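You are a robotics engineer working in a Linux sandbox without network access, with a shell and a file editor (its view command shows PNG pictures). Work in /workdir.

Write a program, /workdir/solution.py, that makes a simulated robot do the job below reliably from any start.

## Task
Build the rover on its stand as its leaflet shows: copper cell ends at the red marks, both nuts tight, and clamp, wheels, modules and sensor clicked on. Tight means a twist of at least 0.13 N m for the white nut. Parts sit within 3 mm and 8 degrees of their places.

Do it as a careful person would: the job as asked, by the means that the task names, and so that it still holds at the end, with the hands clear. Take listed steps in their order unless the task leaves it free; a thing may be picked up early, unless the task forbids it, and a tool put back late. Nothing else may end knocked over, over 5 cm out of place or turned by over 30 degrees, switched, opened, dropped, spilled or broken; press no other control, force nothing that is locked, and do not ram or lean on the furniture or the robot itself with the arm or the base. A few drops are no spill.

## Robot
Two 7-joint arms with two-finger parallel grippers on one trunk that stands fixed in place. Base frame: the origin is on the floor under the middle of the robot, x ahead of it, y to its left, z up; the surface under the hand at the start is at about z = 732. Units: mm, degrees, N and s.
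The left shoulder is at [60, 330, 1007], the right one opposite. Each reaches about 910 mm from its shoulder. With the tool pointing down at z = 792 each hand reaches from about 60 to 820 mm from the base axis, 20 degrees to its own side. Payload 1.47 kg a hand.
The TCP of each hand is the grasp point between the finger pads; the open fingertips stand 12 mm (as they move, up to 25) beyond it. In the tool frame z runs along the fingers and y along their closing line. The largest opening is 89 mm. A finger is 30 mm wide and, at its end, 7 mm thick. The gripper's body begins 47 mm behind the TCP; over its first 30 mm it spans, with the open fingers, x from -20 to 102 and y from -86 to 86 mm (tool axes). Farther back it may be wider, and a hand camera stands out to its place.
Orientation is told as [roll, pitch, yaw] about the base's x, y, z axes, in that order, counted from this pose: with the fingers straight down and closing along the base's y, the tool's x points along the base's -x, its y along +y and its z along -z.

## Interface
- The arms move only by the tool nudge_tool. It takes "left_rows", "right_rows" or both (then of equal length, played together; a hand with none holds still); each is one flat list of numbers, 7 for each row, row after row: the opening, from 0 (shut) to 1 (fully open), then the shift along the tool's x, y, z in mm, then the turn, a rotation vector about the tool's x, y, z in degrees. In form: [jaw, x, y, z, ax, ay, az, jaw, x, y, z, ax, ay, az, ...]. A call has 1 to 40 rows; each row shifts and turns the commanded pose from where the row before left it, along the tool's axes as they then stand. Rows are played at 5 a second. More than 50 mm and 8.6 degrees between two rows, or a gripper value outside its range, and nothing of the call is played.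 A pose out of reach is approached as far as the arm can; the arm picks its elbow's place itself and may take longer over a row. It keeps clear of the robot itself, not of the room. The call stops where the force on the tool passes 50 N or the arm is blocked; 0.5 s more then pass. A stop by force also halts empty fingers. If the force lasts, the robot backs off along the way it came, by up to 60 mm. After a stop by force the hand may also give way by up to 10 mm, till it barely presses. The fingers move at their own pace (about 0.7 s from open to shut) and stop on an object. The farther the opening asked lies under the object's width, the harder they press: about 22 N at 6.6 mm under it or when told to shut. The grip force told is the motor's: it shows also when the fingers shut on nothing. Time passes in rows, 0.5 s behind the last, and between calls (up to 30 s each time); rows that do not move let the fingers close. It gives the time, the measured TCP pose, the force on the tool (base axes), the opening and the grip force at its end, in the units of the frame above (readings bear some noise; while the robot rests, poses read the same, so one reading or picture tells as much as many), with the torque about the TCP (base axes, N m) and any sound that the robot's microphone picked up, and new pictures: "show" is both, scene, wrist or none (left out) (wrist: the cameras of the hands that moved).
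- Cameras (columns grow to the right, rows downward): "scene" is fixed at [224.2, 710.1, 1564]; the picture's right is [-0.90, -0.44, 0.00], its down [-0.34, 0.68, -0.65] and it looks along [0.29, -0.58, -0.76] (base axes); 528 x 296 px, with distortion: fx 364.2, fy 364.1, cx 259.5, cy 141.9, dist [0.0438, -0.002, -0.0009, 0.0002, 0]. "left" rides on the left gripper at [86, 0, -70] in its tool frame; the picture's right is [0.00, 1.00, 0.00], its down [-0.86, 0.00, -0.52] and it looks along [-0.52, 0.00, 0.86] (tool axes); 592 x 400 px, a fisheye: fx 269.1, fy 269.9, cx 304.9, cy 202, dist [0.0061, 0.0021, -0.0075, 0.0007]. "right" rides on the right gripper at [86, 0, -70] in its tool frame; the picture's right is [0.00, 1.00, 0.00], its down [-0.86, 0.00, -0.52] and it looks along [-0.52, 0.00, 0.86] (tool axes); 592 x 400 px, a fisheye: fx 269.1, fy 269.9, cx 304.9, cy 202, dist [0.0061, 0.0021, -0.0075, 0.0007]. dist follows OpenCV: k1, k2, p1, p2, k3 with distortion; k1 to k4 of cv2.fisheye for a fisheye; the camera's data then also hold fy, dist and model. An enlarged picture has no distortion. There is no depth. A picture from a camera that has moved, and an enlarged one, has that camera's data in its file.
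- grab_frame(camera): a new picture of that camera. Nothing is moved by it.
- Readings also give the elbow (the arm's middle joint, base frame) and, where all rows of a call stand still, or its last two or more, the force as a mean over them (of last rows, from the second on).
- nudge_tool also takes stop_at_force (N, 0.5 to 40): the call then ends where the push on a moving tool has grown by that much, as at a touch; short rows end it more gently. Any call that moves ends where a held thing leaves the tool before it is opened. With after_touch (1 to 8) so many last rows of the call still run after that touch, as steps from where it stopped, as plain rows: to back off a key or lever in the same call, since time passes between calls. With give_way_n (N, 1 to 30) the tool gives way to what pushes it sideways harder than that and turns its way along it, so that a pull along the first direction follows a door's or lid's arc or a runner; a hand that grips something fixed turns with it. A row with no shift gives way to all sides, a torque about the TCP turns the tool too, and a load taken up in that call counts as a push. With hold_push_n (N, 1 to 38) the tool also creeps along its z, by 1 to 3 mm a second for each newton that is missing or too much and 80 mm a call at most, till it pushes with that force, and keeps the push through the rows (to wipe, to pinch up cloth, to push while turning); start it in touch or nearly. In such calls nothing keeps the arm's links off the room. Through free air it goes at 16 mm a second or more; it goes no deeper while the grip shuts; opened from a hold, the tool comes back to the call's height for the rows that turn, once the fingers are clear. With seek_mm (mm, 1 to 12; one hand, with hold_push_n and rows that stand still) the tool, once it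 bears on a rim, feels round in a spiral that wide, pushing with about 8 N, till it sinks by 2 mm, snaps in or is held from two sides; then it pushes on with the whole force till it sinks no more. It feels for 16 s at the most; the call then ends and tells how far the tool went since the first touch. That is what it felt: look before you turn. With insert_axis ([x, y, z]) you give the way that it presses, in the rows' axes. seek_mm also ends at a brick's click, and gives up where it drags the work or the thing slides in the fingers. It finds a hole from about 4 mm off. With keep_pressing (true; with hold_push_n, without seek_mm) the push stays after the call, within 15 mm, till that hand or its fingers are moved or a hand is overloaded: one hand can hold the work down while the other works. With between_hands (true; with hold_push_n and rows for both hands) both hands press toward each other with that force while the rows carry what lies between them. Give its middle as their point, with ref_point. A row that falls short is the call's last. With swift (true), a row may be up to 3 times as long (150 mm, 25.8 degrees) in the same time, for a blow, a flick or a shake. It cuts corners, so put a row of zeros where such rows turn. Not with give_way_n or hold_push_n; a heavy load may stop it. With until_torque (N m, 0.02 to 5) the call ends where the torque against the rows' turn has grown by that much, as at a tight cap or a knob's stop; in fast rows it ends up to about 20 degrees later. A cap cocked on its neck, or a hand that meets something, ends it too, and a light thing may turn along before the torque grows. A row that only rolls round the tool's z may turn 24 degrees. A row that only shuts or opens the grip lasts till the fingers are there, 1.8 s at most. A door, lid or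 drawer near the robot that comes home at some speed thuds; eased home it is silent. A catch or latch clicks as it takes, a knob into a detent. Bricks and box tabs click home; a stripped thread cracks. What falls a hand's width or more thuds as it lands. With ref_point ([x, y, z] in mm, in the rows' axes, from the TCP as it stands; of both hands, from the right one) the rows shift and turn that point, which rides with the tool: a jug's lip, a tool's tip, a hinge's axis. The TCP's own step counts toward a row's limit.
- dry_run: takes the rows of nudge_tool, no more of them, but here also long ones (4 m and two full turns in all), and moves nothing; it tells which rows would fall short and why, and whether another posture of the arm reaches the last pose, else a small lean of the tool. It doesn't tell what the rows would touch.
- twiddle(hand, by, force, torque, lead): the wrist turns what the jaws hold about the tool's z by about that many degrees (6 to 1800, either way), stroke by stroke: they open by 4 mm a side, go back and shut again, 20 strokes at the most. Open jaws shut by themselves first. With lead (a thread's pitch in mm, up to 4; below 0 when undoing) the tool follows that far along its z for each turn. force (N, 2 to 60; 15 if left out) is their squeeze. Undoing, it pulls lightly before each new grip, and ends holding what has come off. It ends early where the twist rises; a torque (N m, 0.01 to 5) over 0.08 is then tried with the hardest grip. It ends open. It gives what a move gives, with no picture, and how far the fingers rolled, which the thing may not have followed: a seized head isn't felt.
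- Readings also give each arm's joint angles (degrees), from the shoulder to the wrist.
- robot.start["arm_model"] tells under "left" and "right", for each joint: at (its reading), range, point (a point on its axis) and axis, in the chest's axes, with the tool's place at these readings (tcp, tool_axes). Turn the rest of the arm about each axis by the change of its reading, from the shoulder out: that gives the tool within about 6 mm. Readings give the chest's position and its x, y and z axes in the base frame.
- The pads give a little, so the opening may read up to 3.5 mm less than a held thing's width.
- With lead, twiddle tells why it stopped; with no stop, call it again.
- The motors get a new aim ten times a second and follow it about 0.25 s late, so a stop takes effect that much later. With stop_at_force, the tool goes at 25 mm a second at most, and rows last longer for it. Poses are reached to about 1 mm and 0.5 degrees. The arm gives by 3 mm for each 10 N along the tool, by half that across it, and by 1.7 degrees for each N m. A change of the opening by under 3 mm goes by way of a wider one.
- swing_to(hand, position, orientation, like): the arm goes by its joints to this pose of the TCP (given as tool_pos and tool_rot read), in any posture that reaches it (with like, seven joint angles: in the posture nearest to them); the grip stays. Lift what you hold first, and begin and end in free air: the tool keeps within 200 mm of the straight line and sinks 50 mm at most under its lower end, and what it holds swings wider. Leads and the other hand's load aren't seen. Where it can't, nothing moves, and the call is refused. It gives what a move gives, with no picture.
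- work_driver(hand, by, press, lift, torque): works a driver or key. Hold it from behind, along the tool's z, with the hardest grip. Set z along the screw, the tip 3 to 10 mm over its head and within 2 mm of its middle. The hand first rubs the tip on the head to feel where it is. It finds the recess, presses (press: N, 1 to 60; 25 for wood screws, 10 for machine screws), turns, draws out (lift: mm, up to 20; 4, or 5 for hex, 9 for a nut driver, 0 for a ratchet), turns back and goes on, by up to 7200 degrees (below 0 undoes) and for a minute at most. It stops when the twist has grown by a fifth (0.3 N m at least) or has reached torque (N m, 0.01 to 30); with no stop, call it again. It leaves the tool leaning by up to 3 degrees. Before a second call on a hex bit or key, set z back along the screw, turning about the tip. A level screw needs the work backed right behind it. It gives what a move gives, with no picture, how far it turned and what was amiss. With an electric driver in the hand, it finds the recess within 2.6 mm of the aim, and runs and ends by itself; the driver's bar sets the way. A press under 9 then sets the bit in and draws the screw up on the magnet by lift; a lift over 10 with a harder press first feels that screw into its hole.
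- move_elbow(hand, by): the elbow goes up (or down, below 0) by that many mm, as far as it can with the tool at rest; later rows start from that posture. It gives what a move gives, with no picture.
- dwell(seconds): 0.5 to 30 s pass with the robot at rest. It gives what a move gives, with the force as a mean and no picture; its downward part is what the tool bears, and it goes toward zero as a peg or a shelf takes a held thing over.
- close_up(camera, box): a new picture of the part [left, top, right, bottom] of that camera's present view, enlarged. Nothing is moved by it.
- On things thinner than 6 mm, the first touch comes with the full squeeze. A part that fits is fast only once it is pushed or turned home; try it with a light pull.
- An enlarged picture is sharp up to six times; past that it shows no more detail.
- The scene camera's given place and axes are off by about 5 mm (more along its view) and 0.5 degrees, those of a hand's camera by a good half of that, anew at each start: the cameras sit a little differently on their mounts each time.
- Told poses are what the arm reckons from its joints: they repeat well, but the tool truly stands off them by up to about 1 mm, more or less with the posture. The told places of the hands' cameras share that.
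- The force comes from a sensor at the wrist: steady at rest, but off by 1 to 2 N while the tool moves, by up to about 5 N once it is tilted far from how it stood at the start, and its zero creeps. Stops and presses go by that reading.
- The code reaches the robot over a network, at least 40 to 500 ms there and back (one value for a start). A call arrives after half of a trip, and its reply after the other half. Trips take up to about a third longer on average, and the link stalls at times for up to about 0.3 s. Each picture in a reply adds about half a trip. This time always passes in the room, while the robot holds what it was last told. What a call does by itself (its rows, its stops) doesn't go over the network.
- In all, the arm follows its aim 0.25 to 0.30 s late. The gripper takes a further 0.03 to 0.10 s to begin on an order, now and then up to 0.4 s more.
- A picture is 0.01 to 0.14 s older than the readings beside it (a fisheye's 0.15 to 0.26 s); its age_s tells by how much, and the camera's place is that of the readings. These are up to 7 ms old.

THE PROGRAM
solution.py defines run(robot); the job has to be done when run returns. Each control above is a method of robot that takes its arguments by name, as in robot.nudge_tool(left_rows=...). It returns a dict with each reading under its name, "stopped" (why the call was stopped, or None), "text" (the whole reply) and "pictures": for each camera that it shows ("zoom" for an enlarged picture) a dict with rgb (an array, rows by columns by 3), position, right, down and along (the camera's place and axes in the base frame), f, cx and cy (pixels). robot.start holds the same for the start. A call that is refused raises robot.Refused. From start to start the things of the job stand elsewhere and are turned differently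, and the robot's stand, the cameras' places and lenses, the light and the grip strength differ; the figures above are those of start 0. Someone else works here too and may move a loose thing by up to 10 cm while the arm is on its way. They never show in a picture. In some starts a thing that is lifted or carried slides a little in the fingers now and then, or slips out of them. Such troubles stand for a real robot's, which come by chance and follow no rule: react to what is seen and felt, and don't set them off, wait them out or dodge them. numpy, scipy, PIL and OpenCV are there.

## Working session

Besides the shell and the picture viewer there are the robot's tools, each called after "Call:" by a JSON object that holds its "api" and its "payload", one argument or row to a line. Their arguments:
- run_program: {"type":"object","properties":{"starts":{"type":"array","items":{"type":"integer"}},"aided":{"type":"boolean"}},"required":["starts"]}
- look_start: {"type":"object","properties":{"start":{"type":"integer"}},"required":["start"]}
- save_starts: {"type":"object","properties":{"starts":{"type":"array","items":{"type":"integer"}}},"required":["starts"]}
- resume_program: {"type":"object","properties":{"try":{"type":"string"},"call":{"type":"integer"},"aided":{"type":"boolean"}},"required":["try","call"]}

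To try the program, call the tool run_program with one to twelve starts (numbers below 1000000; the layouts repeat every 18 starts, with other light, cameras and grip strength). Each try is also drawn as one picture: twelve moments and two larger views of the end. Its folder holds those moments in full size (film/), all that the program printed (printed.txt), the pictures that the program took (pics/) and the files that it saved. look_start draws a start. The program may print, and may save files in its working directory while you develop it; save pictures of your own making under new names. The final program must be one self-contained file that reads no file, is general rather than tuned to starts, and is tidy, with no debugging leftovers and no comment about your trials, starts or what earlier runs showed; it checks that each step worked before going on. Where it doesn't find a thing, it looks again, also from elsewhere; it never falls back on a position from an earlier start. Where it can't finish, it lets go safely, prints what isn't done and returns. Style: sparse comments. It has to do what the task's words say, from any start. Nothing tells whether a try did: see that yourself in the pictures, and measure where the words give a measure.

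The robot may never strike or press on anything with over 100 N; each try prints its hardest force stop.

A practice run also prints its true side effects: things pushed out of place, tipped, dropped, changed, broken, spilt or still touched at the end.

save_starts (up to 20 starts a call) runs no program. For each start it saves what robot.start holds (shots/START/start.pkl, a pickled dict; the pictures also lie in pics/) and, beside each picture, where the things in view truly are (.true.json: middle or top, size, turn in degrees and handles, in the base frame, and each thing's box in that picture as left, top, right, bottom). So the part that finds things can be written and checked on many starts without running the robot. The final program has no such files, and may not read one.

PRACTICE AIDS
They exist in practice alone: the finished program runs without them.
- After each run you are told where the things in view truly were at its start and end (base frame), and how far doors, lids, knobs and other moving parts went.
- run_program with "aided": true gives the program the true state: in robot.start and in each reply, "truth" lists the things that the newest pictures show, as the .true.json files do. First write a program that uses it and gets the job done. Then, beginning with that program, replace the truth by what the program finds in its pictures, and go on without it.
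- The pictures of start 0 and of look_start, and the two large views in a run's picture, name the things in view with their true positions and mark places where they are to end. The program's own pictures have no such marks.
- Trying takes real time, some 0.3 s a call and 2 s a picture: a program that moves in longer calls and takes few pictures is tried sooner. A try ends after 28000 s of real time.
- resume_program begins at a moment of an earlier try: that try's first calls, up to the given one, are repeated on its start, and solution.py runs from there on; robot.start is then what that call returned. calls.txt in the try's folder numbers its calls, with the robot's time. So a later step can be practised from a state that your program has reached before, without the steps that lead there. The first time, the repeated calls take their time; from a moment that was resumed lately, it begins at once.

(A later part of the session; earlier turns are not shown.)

Call:
{"api": "run_program", "payload": {
  "starts": [54,55,56,57,58,59,60,62,63,64,67,69]
}}

```text
start 54: the program ran to its end; ended at 1287 s after 481 calls; force stops 0; side effects: none; picture: runs/020_start54/film.png
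truly, at the start (base frame, mm): gear motor middle [579.0, 280.0, 749.0], turned -159.0 degrees; gear motor middle [543.0, 374.0, 749.0], turned 53.0 degrees; battery holder middle [380.0, 161.0, 739.0], turned -162.0 degrees; dry cell middle [371.0, 73.0, 744.0], turned -90.0 degrees; dry cell middle [368.0, 35.0, 744.0], turned -90.0 degrees; dry cell middle [371.0, -3.0, 744.0], turned -90.0 degrees; dry cell middle [371.0, -43.0, 744.0], turned -90.0 degrees; deck board middle [622.0, 89.0, 747.0], turned -100.0 degrees; motor clamp middle [400.0, 241.0, 736.0], turned -83.0 degrees; rover wheel middle [332.0, 334.0, 740.0], turned 50.0 degrees; rover wheel middle [448.0, 317.0, 740.0], turned -141.0 degrees; white nut middle [366.0, -89.0, 739.0], turned -171.0 degrees; white nut middle [359.0, -143.0, 739.0], turned -110.0 degrees; driver module middle [484.0, -73.0, 742.0], turned 24.0 degrees; controller module middle [634.0, -138.0, 739.0], turned 133.0 degrees; range sensor middle [613.0, -54.0, 746.0], turned -62.0 degrees
truly, at the end (base frame, mm): gear motor middle [542.0, 151.0, 769.0], turned -90.0 degrees; gear motor middle [460.0, 151.0, 769.0], turned -90.0 degrees; deck board middle [502.0, 63.0, 787.0], turned -90.0 degrees; motor clamp middle [501.0, 151.0, 785.0], turned -90.0 degrees; rover wheel middle [446.0, 171.0, 769.0], turned 90.0 degrees; rover wheel middle [557.0, 171.0, 769.0], turned -90.0 degrees; white nut middle [501.0, 127.0, 792.0], turned -142.0 degrees; white nut middle [501.0, 24.0, 792.0], turned -80.0 degrees; driver module middle [502.0, 93.0, 797.0], turned -90.0 degrees; controller module middle [502.0, 59.0, 793.0], turned -89.0 degrees; range sensor middle [502.0, -5.0, 800.0], turned -90.0 degrees; cleaning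 caddy middle [474.0, -405.0, 744.0], turned -90.0 degrees; key brush middle [458.0, -245.0, 768.0], turned -90.0 degrees; gel tub middle [348.0, -245.0, 749.0], turned -90.0 degrees; spray cap middle [406.0, -245.0, 743.0], turned -90.0 degrees; swab tube middle [512.0, -245.0, 768.0], turned -90.0 degrees
front nut: the fingers did not close on the nut
front nut: the nut is not where it was
The rover is built.
t 1287.4 calls 481 cpu 74

start 55: the program ran to its end; ended at 1304 s after 447 calls; force stops 0; side effects: none; picture: runs/020_start55/film.png
truly, at the start (base frame, mm): gear motor middle [676.0, 108.0, 749.0], turned -23.0 degrees; gear motor middle [707.0, 184.0, 749.0], turned 82.0 degrees; battery holder middle [484.0, -10.0, 739.0], turned 151.0 degrees; dry cell middle [471.0, -77.0, 744.0], turned -90.0 degrees; dry cell middle [471.0, -117.0, 744.0], turned -90.0 degrees; dry cell middle [483.0, -171.0, 746.0], turned 178.0 degrees; dry cell middle [427.0, -212.0, 739.0], turned 120.0 degrees; deck board middle [741.0, -100.0, 747.0], turned -88.0 degrees; motor clamp middle [482.0, 78.0, 736.0], turned -117.0 degrees; rover wheel middle [462.0, 212.0, 740.0], turned -143.0 degrees; rover wheel middle [586.0, 131.0, 740.0], turned -71.0 degrees; white nut middle [430.0, -279.0, 739.0], turned -144.0 degrees; white nut middle [583.0, -270.0, 739.0], turned -173.0 degrees; driver module middle [563.0, -205.0, 742.0], turned -166.0 degrees; controller module middle [674.0, -224.0, 739.0], turned 71.0 degrees; range sensor middle [779.0, -288.0, 746.0], turned 178.0 degrees
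truly, at the end (base frame, mm): gear motor middle [641.0, 2.0, 769.0], turned -89.0 degrees; gear motor middle [559.0, 1.0, 769.0], turned -90.0 degrees; battery holder middle [601.0, -74.0, 765.0], turned -89.0 degrees; dry cell middle [600.0, -48.0, 769.0], turned -89.0 degrees; dry cell middle [600.0, -66.0, 769.0], turned 91.0 degrees; dry cell middle [601.0, -83.0, 769.0], turned -89.0 degrees; dry cell middle [601.0, -101.0, 769.0], turned 91.0 degrees; deck board middle [601.0, -86.0, 787.0], turned -89.0 degrees; motor clamp middle [601.0, 1.0, 785.0], turned -89.0 degrees; rover wheel middle [544.0, 21.0, 769.0], turned -88.0 degrees; rover wheel middle [656.0, 22.0, 769.0], turned 91.0 degrees; white nut middle [602.0, -126.0, 792.0], turned -112.0 degrees; white nut middle [601.0, -23.0, 792.0], turned -23.0 degrees; controller module middle [601.0, -90.0, 794.0], turned -89.0 degrees; range sensor middle [602.0, -154.0, 800.0], turned -89.0 degrees; gel tub middle [448.0, -395.0, 749.0], turned -90.0 degrees
The rover is built.
t 1303.8 calls 447 cpu 60

start 56: the program ran to its end; ended at 1400 s after 532 calls; force stops 0; side effects: none; picture: runs/020_start56/film.png
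truly, at the start (base frame, mm): gear motor middle [634.0, 120.0, 749.0], turned -73.0 degrees; gear motor middle [529.0, 121.0, 749.0], turned -13.0 degrees; battery holder middle [401.0, 27.0, 739.0], turned -165.0 degrees; dry cell middle [422.0, -15.0, 739.0], turned -74.0 degrees; dry cell middle [419.0, -136.0, 744.0], turned -90.0 degrees; dry cell middle [450.0, -179.0, 742.0], turned 54.0 degrees; dry cell middle [391.0, -235.0, 739.0], turned 28.0 degrees; deck board middle [682.0, -81.0, 747.0], turned -88.0 degrees; motor clamp middle [471.0, 20.0, 736.0], turned -5.0 degrees; rover wheel middle [414.0, 127.0, 740.0], turned 119.0 degrees; rover wheel middle [567.0, 236.0, 740.0], turned -66.0 degrees; white nut middle [451.0, -268.0, 739.0], turned 41.0 degrees; white nut middle [496.0, -307.0, 739.0], turned -78.0 degrees; driver module middle [575.0, -222.0, 742.0], turned -111.0 degrees; controller module middle [507.0, -252.0, 739.0], turned 124.0 degrees; range sensor middle [633.0, -283.0, 746.0], turned -157.0 degrees
truly, at the end (base frame, mm): gear motor middle [509.0, 0.0, 769.0], turned -89.0 degrees; gear motor middle [591.0, 2.0, 769.0], turned -89.0 degrees; battery holder middle [551.0, -75.0, 765.0], turned 91.0 degrees; dry cell middle [551.0, -101.0, 769.0], turned 91.0 degrees; dry cell middle [551.0, -83.0, 769.0], turned -89.0 degrees; dry cell middle [551.0, -65.0, 769.0], turned 91.0 degrees; deck board middle [551.0, -87.0, 787.0], turned -89.0 degrees; motor clamp middle [550.0, 1.0, 785.0], turned 91.0 degrees; rover wheel middle [494.0, 20.0, 769.0], turned 91.0 degrees; white nut middle [552.0, -126.0, 792.0], turned 142.0 degrees; white nut middle [551.0, -23.0, 792.0], turned -108.0 degrees; driver module middle [551.0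, -57.0, 797.0], turned 91.0 degrees; controller module middle [551.0, -91.0, 795.0], turned 91.0 degrees; range sensor middle [552.0, -155.0, 800.0], turned -89.0 degrees; gel tub middle [398.0, -395.0, 749.0], turned -90.0 degrees; key brush middle [508.0, -395.0, 768.0], turned -90.0 degrees
right wheel: the wheel sits askew in the fingers
driver: the driver is not where it was
driver: the driver slipped out of the fingers
The rover is built.
t 1399.5 calls 532 cpu 136

start 57: the program ran to its end; ended at 1250 s after 484 calls; force stops 0; side effects: none; picture: runs/020_start57/film.png
truly, at the start (base frame, mm): gear motor middle [551.0, 219.0, 749.0], turned -123.0 degrees; gear motor middle [582.0, 131.0, 749.0], turned 154.0 degrees; battery holder middle [395.0, 62.0, 739.0], turned 124.0 degrees; dry cell middle [321.0, -18.0, 739.0], turned 92.0 degrees; dry cell middle [385.0, -30.0, 746.0], turned -160.0 degrees; dry cell middle [360.0, -83.0, 744.0], turned -109.0 degrees; dry cell middle [367.0, -153.0, 745.0], turned 17.0 degrees; deck board middle [640.0, -17.0, 747.0], turned -96.0 degrees; motor clamp middle [410.0, 143.0, 736.0], turned -101.0 degrees; rover wheel middle [344.0, 246.0, 740.0], turned -19.0 degrees; rover wheel middle [463.0, 216.0, 740.0], turned -129.0 degrees; white nut middle [441.0, -189.0, 739.0], turned 87.0 degrees; white nut middle [482.0, -274.0, 739.0], turned -117.0 degrees; driver module middle [507.0, -146.0, 742.0], turned -157.0 degrees; controller module middle [494.0, -230.0, 739.0], turned 94.0 degrees; range sensor middle [548.0, -198.0, 746.0], turned 8.0 degrees
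truly, at the end (base frame, mm): gear motor middle [541.0, 52.0, 769.0], turned -89.0 degrees; gear motor middle [460.0, 51.0, 769.0], turned -90.0 degrees; battery holder middle [501.0, -25.0, 765.0], turned -89.0 degrees; dry cell middle [501.0, -16.0, 769.0], turned 91.0 degrees; dry cell middle [502.0, -51.0, 769.0], turned 91.0 degrees; deck board middle [502.0, -37.0, 787.0], turned -90.0 degrees; motor clamp middle [501.0, 51.0, 785.0], turned -89.0 degrees; rover wheel middle [445.0, 71.0, 769.0], turned 101.0 degrees; rover wheel middle [556.0, 72.0, 769.0], turned -89.0 degrees; white nut middle [501.0, 27.0, 792.0], turned 116.0 degrees; white nut middle [502.0, -76.0, 792.0], turned -165.0 degrees; driver module middle [502.0, -7.0, 797.0], turned -89.0 degrees; controller module middle [502.0, -41.0, 794.0], turned 91.0 degrees; range sensor middle [503.0, -105.0, 800.0], turned -89.0 degrees; key brush middle [458.0, -345.0, 768.0], turned -90.0 degrees; gel tub middle [348.0, -345.0, 749.0], turned -90.0 degrees
left motor: the motor is not where it was
The rover is built.
t 1249.7 calls 484 cpu 115

start 58: the program ran to its end; ended at 1293 s after 477 calls; force stops 0; side effects: none; picture: runs/020_start58/film.png
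truly, at the start (base frame, mm): gear motor middle [610.0, 262.0, 749.0], turned -118.0 degrees; gear motor middle [583.0, 182.0, 749.0], turned -32.0 degrees; battery holder middle [427.0, 103.0, 739.0], turned -2.0 degrees; dry cell middle [340.0, 58.0, 739.0], turned -170.0 degrees; dry cell middle [398.0, -14.0, 743.0], turned -76.0 degrees; dry cell middle [371.0, -53.0, 744.0], turned -90.0 degrees; dry cell middle [424.0, -224.0, 739.0], turned -104.0 degrees; deck board middle [623.0, 53.0, 747.0], turned -79.0 degrees; motor clamp middle [343.0, 178.0, 736.0], turned -26.0 degrees; rover wheel middle [401.0, 275.0, 740.0], turned -154.0 degrees; rover wheel middle [525.0, 272.0, 740.0], turned 45.0 degrees; white nut middle [486.0, -129.0, 739.0], turned -111.0 degrees; white nut middle [415.0, -131.0, 739.0], turned -95.0 degrees; driver module middle [599.0, -77.0, 742.0], turned 99.0 degrees; controller module middle [642.0, -171.0, 739.0], turned -29.0 degrees; range sensor middle [464.0, -90.0, 746.0], turned 85.0 degrees
truly, at the end (base frame, mm): gear motor middle [541.0, 102.0, 769.0], turned -90.0 degrees; gear motor middle [460.0, 102.0, 769.0], turned -90.0 degrees; battery holder middle [501.0, 26.0, 765.0], turned 90.0 degrees; dry cell middle [501.0, 17.0, 769.0], turned -90.0 degrees; dry cell middle [501.0, -1.0, 769.0], turned 90.0 degrees; deck board middle [501.0, 14.0, 787.0], turned -90.0 degrees; motor clamp middle [500.0, 102.0, 785.0], turned 90.0 degrees; rover wheel middle [445.0, 122.0, 769.0], turned 90.0 degrees; rover wheel middle [556.0, 122.0, 769.0], turned 90.0 degrees; white nut middle [501.0, 78.0, 792.0], turned -81.0 degrees; white nut middle [501.0, -25.0, 792.0], turned -70.0 degrees; driver module middle [501.0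, 44.0, 797.0], turned -90.0 degrees; controller module middle [501.0, 10.0, 793.0], turned -89.0 degrees; range sensor middle [501.0, -54.0, 800.0], turned -90.0 degrees; key brush middle [458.0, -295.0, 768.0], turned -90.0 degrees; gel tub middle [348.0, -295.0, 749.0], turned -90.0 degrees
The rover is built.
t 1292.8 calls 477 cpu 85

start 59: the program ran to its end; ended at 383 s after 165 calls; force stops 0; side effects: none; picture: runs/020_start59/film.png
truly, at the start (base frame, mm): gear motor middle [633.0, 92.0, 749.0], turned -18.0 degrees; gear motor middle [688.0, 175.0, 749.0], turned -119.0 degrees; battery holder middle [454.0, 19.0, 739.0], turned -88.0 degrees; dry cell middle [461.0, -39.0, 739.0], turned 136.0 degrees; dry cell middle [455.0, -115.0, 744.0], turned 75.0 degrees; dry cell middle [471.0, -153.0, 744.0], turned -90.0 degrees; dry cell middle [471.0, -193.0, 744.0], turned -90.0 degrees; deck board middle [721.0, -45.0, 747.0], turned -87.0 degrees; motor clamp middle [509.0, 108.0, 736.0], turned 115.0 degrees; rover wheel middle [483.0, 188.0, 740.0], turned 59.0 degrees; rover wheel middle [580.0, 230.0, 740.0], turned -93.0 degrees; white nut middle [422.0, -258.0, 739.0], turned 77.0 degrees; white nut middle [554.0, -177.0, 739.0], turned -27.0 degrees; driver module middle [674.0, -178.0, 742.0], turned -44.0 degrees; controller module middle [615.0, -236.0, 739.0], turned 120.0 degrees; range sensor middle [723.0, -223.0, 746.0], turned -175.0 degrees
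truly, at the end (base frame, mm): gear motor middle [562.0, 2.0, 769.0], turned -91.0 degrees; gear motor middle [643.0, 0.0, 769.0], turned -91.0 degrees; battery holder middle [454.0, 19.0, 739.0], turned -88.0 degrees; dry cell middle [461.0, -39.0, 739.0], turned 136.0 degrees; dry cell middle [455.0, -115.0, 744.0], turned 75.0 degrees; dry cell middle [471.0, -153.0, 744.0], turned -90.0 degrees; dry cell middle [471.0, -193.0, 744.0], turned -90.0 degrees; deck board middle [599.0, 131.0, 737.0], turned 1.0 degrees; motor clamp middle [602.0, 1.0, 785.0], turned -91.0 degrees; rover wheel middle [483.0, 188.0, 740.0], turned 59.0 degrees; rover wheel middle [580.0, 230.0, 740.0], turned -93.0 degrees; white nut middle [422.0, -258.0, 739.0], turned 77.0 degrees; white nut middle [554.0, -177.0, 739.0], turned -27.0 degrees; driver module middle [674.0, -178.0, 742.0], turned -44.0 degrees; controller module middle [615.0, -236.0, 739.0], turned 120.0 degrees; range sensor middle [723.0, -223.0, 746.0], turned -175.0 degrees
CRASH ~~~~~~~~~~~~^^^^^^^^^^^^^^^^^^^^^^^^^^^^^^^^^^^^^
                           dtype=dtype, casting=casting)
                           ^^^^^^^^^^^^^^^^^^^^^^^^^^^^^
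numpy._core._exceptions._ArrayMemoryError: Unable to allocate 247. GiB for an array with shape (51255, 215741, 3) and data type float64

start 60: the program ran to its end; ended at 1379 s after 481 calls; force stops 0; side effects: none; picture: runs/020_start60/film.png
truly, at the start (base frame, mm): gear motor middle [612.0, 124.0, 749.0], turned 175.0 degrees; gear motor middle [457.0, 191.0, 749.0], turned -173.0 degrees; battery holder middle [393.0, 82.0, 739.0], turned -164.0 degrees; dry cell middle [313.0, -25.0, 739.0], turned 57.0 degrees; dry cell middle [386.0, -42.0, 744.0], turned -109.0 degrees; dry cell middle [322.0, -93.0, 739.0], turned -42.0 degrees; dry cell middle [457.0, -183.0, 739.0], turned 113.0 degrees; deck board middle [645.0, -11.0, 747.0], turned -86.0 degrees; motor clamp middle [388.0, 144.0, 736.0], turned -91.0 degrees; rover wheel middle [368.0, 214.0, 740.0], turned -75.0 degrees; rover wheel middle [586.0, 220.0, 740.0], turned -3.0 degrees; white nut middle [395.0, -205.0, 739.0], turned 13.0 degrees; white nut middle [401.0, -250.0, 739.0], turned 138.0 degrees; driver module middle [567.0, -150.0, 742.0], turned 79.0 degrees; controller module middle [610.0, -227.0, 739.0], turned 55.0 degrees; range sensor middle [514.0, -227.0, 746.0], turned -4.0 degrees
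truly, at the end (base frame, mm): gear motor middle [459.0, 51.0, 769.0], turned -90.0 degrees; gear motor middle [541.0, 51.0, 769.0], turned -90.0 degrees; battery holder middle [501.0, -25.0, 765.0], turned -90.0 degrees; dry cell middle [502.0, -34.0, 769.0], turned -90.0 degrees; dry cell middle [501.0, 1.0, 769.0], turned -90.0 degrees; dry cell middle [501.0, -16.0, 769.0], turned 90.0 degrees; deck board middle [501.0, -37.0, 787.0], turned -90.0 degrees; motor clamp middle [500.0, 51.0, 785.0], turned 90.0 degrees; rover wheel middle [444.0, 71.0, 769.0], turned -90.0 degrees; rover wheel middle [556.0, 71.0, 769.0], turned 90.0 degrees; white nut middle [500.0, 27.0, 792.0], turned 44.0 degrees; white nut middle [501.0, -76.0, 792.0], turned -131.0 degrees; driver module middle [501.0, -7.0, 797.0], turned 91.0 degrees; controller module middle [501.0, -41.0, 793.0], turned 91.0 degrees; range sensor middle [501.0, -105.0, 800.0], turned -90.0 degrees; key brush middle [458.0, -345.0, 768.0], turned -90.0 degrees
front nut: the nut is not where it was
The rover is built.
t 1379.0 calls 481 cpu 73

start 62: the program ran to its end; ended at 1203 s after 468 calls; force stops 0; side effects: none; picture: runs/020_start62/film.png
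truly, at the start (base frame, mm): gear motor middle [724.0, 160.0, 749.0], turned -177.0 degrees; gear motor middle [704.0, 211.0, 749.0], turned 9.0 degrees; battery holder middle [457.0, -5.0, 739.0], turned -30.0 degrees; dry cell middle [471.0, -77.0, 744.0], turned -90.0 degrees; dry cell middle [423.0, -102.0, 739.0], turned 114.0 degrees; dry cell middle [471.0, -153.0, 744.0], turned -90.0 degrees; dry cell middle [471.0, -193.0, 744.0], turned -90.0 degrees; deck board middle [742.0, 44.0, 744.0], turned -96.0 degrees; motor clamp middle [644.0, 102.0, 736.0], turned -173.0 degrees; rover wheel middle [473.0, 176.0, 740.0], turned -97.0 degrees; rover wheel middle [570.0, 193.0, 740.0], turned 136.0 degrees; white nut middle [542.0, -248.0, 739.0], turned 39.0 degrees; white nut middle [454.0, -253.0, 739.0], turned -43.0 degrees; driver module middle [643.0, -191.0, 742.0], turned 74.0 degrees; controller module middle [658.0, -263.0, 739.0], turned -145.0 degrees; range sensor middle [708.0, -199.0, 746.0], turned -20.0 degrees
truly, at the end (base frame, mm): gear motor middle [642.0, 1.0, 769.0], turned -90.0 degrees; gear motor middle [560.0, 1.0, 769.0], turned -90.0 degrees; battery holder middle [600.0, -74.0, 765.0], turned 90.0 degrees; dry cell middle [601.0, -83.0, 769.0], turned -90.0 degrees; dry cell middle [423.0, -102.0, 739.0], turned 114.0 degrees; dry cell middle [601.0, -48.0, 769.0], turned -91.0 degrees; dry cell middle [600.0, -66.0, 769.0], turned 90.0 degrees; deck board middle [742.0, 44.0, 744.0], turned -96.0 degrees; motor clamp middle [601.0, 1.0, 785.0], turned 90.0 degrees; rover wheel middle [545.0, 21.0, 769.0], turned -90.0 degrees; rover wheel middle [656.0, 21.0, 769.0], turned 90.0 degrees; white nut middle [542.0, -248.0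, 739.0], turned 39.0 degrees; white nut middle [454.0, -253.0, 739.0], turned -43.0 degrees; driver module middle [643.0, -191.0, 742.0], turned 74.0 degrees; controller module middle [658.0, -263.0, 739.0], turned -145.0 degrees; range sensor middle [708.0, -199.0, 746.0], turned -20.0 degrees
cell 3: the cell 3 sits askew
cell 3: the cell had to be pushed clear
cell 3: the cell cannot be taken as it seems to lie
cell 3: the cell had to be pushed clear
cell 3: the cell had to be pushed clear
cell 3: the cell had to be pushed clear
cell 3: the cell had to be pushed clear
cell 3: the cell had to be pushed clear
cell 3: the cell had to be pushed clear
cell 3: the cell had to be pushed clear
cell 3: the cell had to be pushed clear
cell 3: the cell had to be pushed clear
Stopped, as the cell had to be pushed clear. Not done: cell 3, cell 4, deck, rear nut, front nut, driver, controller, sensor
t 1202.7 calls 468 cpu 229

start 63: the program ran to its end; ended at 1181 s after 472 calls; force stops 0; side effects: none; picture: runs/020_start63/film.png
truly, at the start (base frame, mm): gear motor middle [520.0, 243.0, 749.0], turned -84.0 degrees; gear motor middle [597.0, 298.0, 749.0], turned 90.0 degrees; battery holder middle [392.0, 90.0, 739.0], turned 76.0 degrees; dry cell middle [371.0, 23.0, 744.0], turned -90.0 degrees; dry cell middle [374.0, -16.0, 744.0], turned -93.0 degrees; dry cell middle [371.0, -53.0, 744.0], turned -90.0 degrees; dry cell middle [454.0, -164.0, 739.0], turned -170.0 degrees; deck board middle [616.0, 164.0, 743.0], turned -70.0 degrees; motor clamp middle [368.0, 200.0, 736.0], turned 11.0 degrees; rover wheel middle [377.0, 297.0, 740.0], turned 117.0 degrees; rover wheel middle [458.0, 275.0, 740.0], turned -90.0 degrees; white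 nut middle [321.0, -165.0, 739.0], turned 133.0 degrees; white nut middle [369.0, -223.0, 739.0], turned 60.0 degrees; driver module middle [482.0, -100.0, 742.0], turned -46.0 degrees; controller module middle [503.0, -204.0, 739.0], turned 135.0 degrees; range sensor middle [551.0, -154.0, 746.0], turned 159.0 degrees
truly, at the end (base frame, mm): gear motor middle [459.0, 101.0, 769.0], turned -90.0 degrees; gear motor middle [541.0, 102.0, 769.0], turned -89.0 degrees; battery holder middle [501.0, 25.0, 765.0], turned -89.0 degrees; dry cell middle [501.0, 17.0, 769.0], turned -89.0 degrees; dry cell middle [501.0, -1.0, 769.0], turned 91.0 degrees; deck board middle [502.0, 13.0, 787.0], turned -89.0 degrees; motor clamp middle [500.0, 101.0, 785.0], turned 91.0 degrees; rover wheel middle [445.0, 121.0, 769.0], turned 90.0 degrees; rover wheel middle [555.0, 122.0, 769.0], turned 92.0 degrees; white nut middle [501.0, 77.0, 792.0], turned -63.0 degrees; white nut middle [502.0, -26.0, 792.0], turned -136.0 degrees; driver module middle [502.0, 43.0, 797.0], turned -90.0 degrees; controller module middle [502.0, 9.0, 793.0], turned 91.0 degrees; range sensor middle [503.0, -55.0, 800.0], turned -89.0 degrees; key brush middle [458.0, -295.0, 768.0], turned -90.0 degrees; gel tub middle [348.0, -295.0, 749.0], turned -90.0 degrees
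The rover is built.
t 1180.7 calls 472 cpu 75

start 64: the program ran to its end; ended at 1243 s after 465 calls; force stops 0; side effects: none; picture: runs/020_start64/film.png
truly, at the start (base frame, mm): gear motor middle [612.0, 160.0, 749.0], turned -115.0 degrees; gear motor middle [664.0, 208.0, 749.0], turned 86.0 degrees; battery holder middle [444.0, 63.0, 739.0], turned -114.0 degrees; dry cell middle [421.0, -27.0, 744.0], turned -90.0 degrees; dry cell middle [362.0, -48.0, 739.0], turned -1.0 degrees; dry cell middle [363.0, -121.0, 739.0], turned 33.0 degrees; dry cell middle [399.0, -205.0, 739.0], turned -62.0 degrees; deck board middle [681.0, 25.0, 747.0], turned -95.0 degrees; motor clamp middle [400.0, 177.0, 736.0], turned -131.0 degrees; rover wheel middle [433.0, 252.0, 740.0], turned 0.0 degrees; rover wheel middle [533.0, 197.0, 740.0], turned 70.0 degrees; white nut middle [387.0, -251.0, 739.0], turned -3.0 degrees; white nut middle [506.0, -213.0, 739.0], turned 68.0 degrees; driver module middle [622.0, -132.0, 742.0], turned 101.0 degrees; controller module middle [627.0, -256.0, 739.0], turned 18.0 degrees; range sensor middle [552.0, -182.0, 746.0], turned 22.0 degrees
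truly, at the end (base frame, mm): gear motor middle [510.0, 51.0, 769.0], turned -90.0 degrees; gear motor middle [592.0, 51.0, 769.0], turned -90.0 degrees; battery holder middle [551.0, -24.0, 765.0], turned 91.0 degrees; dry cell middle [551.0, -33.0, 769.0], turned -90.0 degrees; dry cell middle [551.0, -50.0, 769.0], turned 90.0 degrees; deck board middle [552.0, -36.0, 787.0], turned -90.0 degrees; motor clamp middle [551.0, 51.0, 785.0], turned -90.0 degrees; rover wheel middle [495.0, 71.0, 769.0], turned 90.0 degrees; rover wheel middle [607.0, 71.0, 769.0], turned 90.0 degrees; white nut middle [552.0, -76.0, 792.0], turned 22.0 degrees; white nut middle [551.0, 27.0, 792.0], turned 97.0 degrees; driver module middle [552.0, -6.0, 797.0], turned -90.0 degrees; controller module middle [552.0, -40.0, 794.0], turned 92.0 degrees; range sensor middle [552.0, -104.0, 800.0], turned -89.0 degrees; gel tub middle [398.0, -345.0, 749.0], turned -90.0 degrees; key brush middle [508.0, -345.0, 768.0], turned -90.0 degrees
right wheel: the holder slipped out of the fingers
holder: the holder slipped out of the fingers
The rover is built.
t 1242.8 calls 465 cpu 85

start 67: the program ran to its end; ended at 1385 s after 483 calls; force stops 0; side effects: none; picture: runs/020_start67/film.png
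truly, at the start (base frame, mm): gear motor middle [600.0, 177.0, 749.0], turned -64.0 degrees; gear motor middle [621.0, 92.0, 749.0], turned -27.0 degrees; battery holder middle [358.0, 75.0, 739.0], turned 65.0 degrees; dry cell middle [371.0, -77.0, 744.0], turned -90.0 degrees; dry cell middle [423.0, -160.0, 739.0], turned -3.0 degrees; dry cell middle [371.0, -153.0, 744.0], turned -90.0 degrees; dry cell middle [395.0, -272.0, 739.0], turned 48.0 degrees; deck board middle [596.0, -47.0, 745.0], turned -85.0 degrees; motor clamp middle [430.0, 73.0, 736.0], turned -7.0 degrees; rover wheel middle [353.0, 196.0, 740.0], turned 37.0 degrees; rover wheel middle [516.0, 200.0, 740.0], turned 97.0 degrees; white nut middle [307.0, -248.0, 739.0], turned -114.0 degrees; white nut middle [527.0, -354.0, 737.0], turned -172.0 degrees; driver module middle [625.0, -197.0, 742.0], turned 68.0 degrees; controller module middle [570.0, -184.0, 739.0], turned -20.0 degrees; range sensor middle [653.0, -256.0, 746.0], turned -40.0 degrees
truly, at the end (base frame, mm): gear motor middle [459.0, 2.0, 769.0], turned -90.0 degrees; gear motor middle [541.0, 2.0, 769.0], turned -90.0 degrees; battery holder middle [500.0, -74.0, 765.0], turned -89.0 degrees; dry cell middle [500.0, -48.0, 769.0], turned -90.0 degrees; dry cell middle [500.0, -83.0, 769.0], turned -90.0 degrees; dry cell middle [500.0, -101.0, 769.0], turned 91.0 degrees; deck board middle [500.0, -87.0, 787.0], turned -91.0 degrees; motor clamp middle [500.0, 2.0, 785.0], turned -90.0 degrees; rover wheel middle [444.0, 21.0, 769.0], turned -90.0 degrees; rover wheel middle [556.0, 22.0, 769.0], turned -90.0 degrees; white nut middle [500.0, -22.0, 792.0], turned -162.0 degrees; white nut middle [501.0,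 -125.0, 792.0], turned -175.0 degrees; driver module middle [501.0, -57.0, 797.0], turned -91.0 degrees; controller module middle [500.0, -91.0, 793.0], turned 91.0 degrees; range sensor middle [500.0, -155.0, 800.0], turned -90.0 degrees; key brush middle [458.0, -395.0, 768.0], turned -90.0 degrees
The rover is built.
t 1384.6 calls 483 cpu 84

start 69: the program ran to its end; ended at 1320 s after 480 calls; force stops 0; side effects: none; picture: runs/020_start69/film.png
truly, at the start (base frame, mm): gear motor middle [779.0, 176.0, 749.0], turned 92.0 degrees; gear motor middle [705.0, 260.0, 749.0], turned 48.0 degrees; battery holder middle [539.0, 109.0, 739.0], turned -162.0 degrees; dry cell middle [458.0, -5.0, 739.0], turned 161.0 degrees; dry cell middle [521.0, -17.0, 744.0], turned -90.0 degrees; dry cell middle [476.0, -69.0, 739.0], turned -115.0 degrees; dry cell middle [610.0, -164.0, 739.0], turned -19.0 degrees; deck board middle [775.0, -12.0, 745.0], turned -94.0 degrees; motor clamp middle [459.0, 198.0, 736.0], turned 179.0 degrees; rover wheel middle [520.0, 284.0, 740.0], turned -25.0 degrees; rover wheel middle [562.0, 198.0, 740.0], turned 78.0 degrees; white nut middle [568.0, -107.0, 739.0], turned 86.0 degrees; white nut middle [517.0, -180.0, 739.0], turned 95.0 degrees; driver module middle [625.0, -108.0, 742.0], turned 86.0 degrees; controller module middle [741.0, -183.0, 739.0], turned 94.0 degrees; range sensor middle [724.0, -143.0, 746.0], turned -97.0 degrees
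truly, at the end (base frame, mm): gear motor middle [609.0, 100.0, 769.0], turned -89.0 degrees; gear motor middle [691.0, 102.0, 769.0], turned -89.0 degrees; battery holder middle [651.0, 25.0, 765.0], turned -89.0 degrees; dry cell middle [652.0, -1.0, 769.0], turned 91.0 degrees; deck board middle [652.0, 13.0, 787.0], turned -89.0 degrees; motor clamp middle [650.0, 101.0, 785.0], turned -89.0 degrees; rover wheel middle [705.0, 123.0, 769.0], turned 91.0 degrees; rover wheel middle [594.0, 120.0, 769.0], turned -89.0 degrees; white nut middle [650.0, 77.0, 792.0], turned 42.0 degrees; white nut middle [652.0, -26.0, 792.0], turned 124.0 degrees; driver module middle [651.0, 43.0, 797.0], turned 91.0 degrees; controller module middle [652.0, 9.0, 794.0], turned -89.0 degrees; range sensor middle [653.0, -55.0, 800.0], turned -89.0 degrees; gel tub middle [498.0, -295.0, 749.0], turned -90.0 degrees; spray cap middle [556.0, -295.0, 743.0], turned -90.0 degrees; key brush middle [608.0, -295.0, 768.0], turned -90.0 degrees
The rover is built.
t 1320.3 calls 480 cpu 86
```

```bash
cd /workdir; ls; ls runs | tail -15; wc -l src/*.py; tail -60 runs/020_start59/log.txt | cut -c1-220
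```

```text
__pycache__
dev
old
pics
runs
shots
solution.py
src
start0
019_start40
019_start51
019_start53
020_start54
020_start55
020_start56
020_start57
020_start58
020_start59
020_start60
020_start62
020_start63
020_start64
020_start67
020_start69
   227 src/a_geom.py
   101 src/b_view.py
    92 src/c_edge.py
    79 src/c_match.py
   216 src/d_parts.py
    60 src/e_arm.py
   190 src/f_hand.py
    82 src/g_room.py
   238 src/h_eyes.py
   298 src/i_bench.py
   217 src/j_plan.py
   246 src/k_work.py
   163 src/l_build.py
  2209 total
  File "solution.py", line 2204, in run
    builder.persist(job.name, partial(builder.fit_part, job), 12)
    ~~~~~~~~~~~~~~~^^^^^^^^^^^^^^^^^^^^^^^^^^^^^^^^^^^^^^^^^^^^^^
  File "solution.py", line 2227, in <lambda>
    def deco(f): setattr(cls,name,lambda self,*a,**k: f(old,self,*a,**k))
                                                      ~^^^^^^^^^^^^^^^^^
  File "solution.py", line 2328, in _
    _S['job']=name; log('=====',name,'#%d'%_S['calls'],'cpu %.0f'%time.process_time(),'rss',resource.getrusage(0).ru_maxrss//1000); return old(self,name,step,tries)
                                                                                                                                           ~~~^^^^^^^^^^^^^^^^^^^^^^
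  File "solution.py", line 2180, in persist
    return step()
  File "solution.py", line 2131, in fit_part
    part = self.fallen_home(job) or self.put_on(job)
                                    ~~~~~~~~~~~^^^^^
  File "solution.py", line 2145, in put_on
    self.put_down(grasp.goal)
    ~~~~~~~~~~~~~^^^^^^^^^^^^
  File "solution.py", line 1911, in put_down
    if may_topple and not self.identify(part):
                          ~~~~~~~~~~~~~^^^^^^
  File "solution.py", line 2227, in <lambda>
    def deco(f): setattr(cls,name,lambda self,*a,**k: f(old,self,*a,**k))
                                                      ~^^^^^^^^^^^^^^^^^
  File "solution.py", line 2301, in _
    try: r=old(self,part,*more)
           ~~~^^^^^^^^^^^^^^^^^
  File "solution.py", line 1536, in identify
    fit = Locator(kind, spot, views, self.neighbours(part), self.floor, max(top, self.floor)).fit()
  File "solution.py", line 2227, in <lambda>
    def deco(f): setattr(cls,name,lambda self,*a,**k: f(old,self,*a,**k))
                                                      ~^^^^^^^^^^^^^^^^^
  File "solution.py", line 2310, in _
    t=time.process_time(); r=old(self); _S['top']=self.floor+self.lifts[-1]; _S['q']='%.2f %.0fs'%(r.quality if r else 0,time.process_time()-t); return r
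                             ~~~^^^^^^
  File "solution.py", line 1258, in fit
    for starts, propped in self.starts():
                           ~~~~~~~~~~~^^
  File "solution.py", line 1252, in starts
    anyhow = self.best(Rotation.random(600 // min(len(kind.twins), 4), 0).as_matrix(), 30)
  File "solution.py", line 1212, in best
    for score, pose in sorted(map(self.placed, orientations), key=lambda pair: -pair[0]):
                       ~~~~~~^^^^^^^^^^^^^^^^^^^^^^^^^^^^^^^^^^^^^^^^^^^^^^^^^^^^^^^^^^^
  File "solution.py", line 1206, in placed
    scores *= plan.read(next(plan.scores(kind.shape, [pose])), plan.flatten(middle + shifts) - plan.flatten(middle) + plan.centre)
                        ~~~~^^^^^^^^^^^^^^^^^^^^^^^^^^^^^^^^^
  File "solution.py", line 467, in scores
    drawn = self.draw(shape, pose, np.stack(np.broadcast_arrays(xs[:, None], ys, 0.0), -1) + self.centre)
                                   ~~~~~~~~^^^^^^^^^^^^^^^^^^^^^^^^^^^^^^^^^^^^^^^^^^^^^^^
    return _nx.concatenate(expanded_arrays, axis=axis, out=out,
           ~~~~~~~~~~~~~~~^^^^^^^^^^^^^^^^^^^^^^^^^^^^^^^^^^^^^
                           dtype=dtype, casting=casting)
                           ^^^^^^^^^^^^^^^^^^^^^^^^^^^^^
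numpy._core._exceptions._ArrayMemoryError: Unable to allocate 247. GiB for an array with shape (51255, 215741, 3) and data type float64

 383.1 PRINT CRASH ~~~~~~~~~~~~^^^^^^^^^^^^^^^^^^^^^^^^^^^^^^^^^^^^^
                           dtype=dtype, casting=casting)
                           ^^^^^^^^^^^^^^^^^^^^^^^^^^^^^
numpy._core._exceptions._ArrayMemoryError: Unable to allocate 247. GiB for an array with shape (51255, 215741, 3) and data type float64
```

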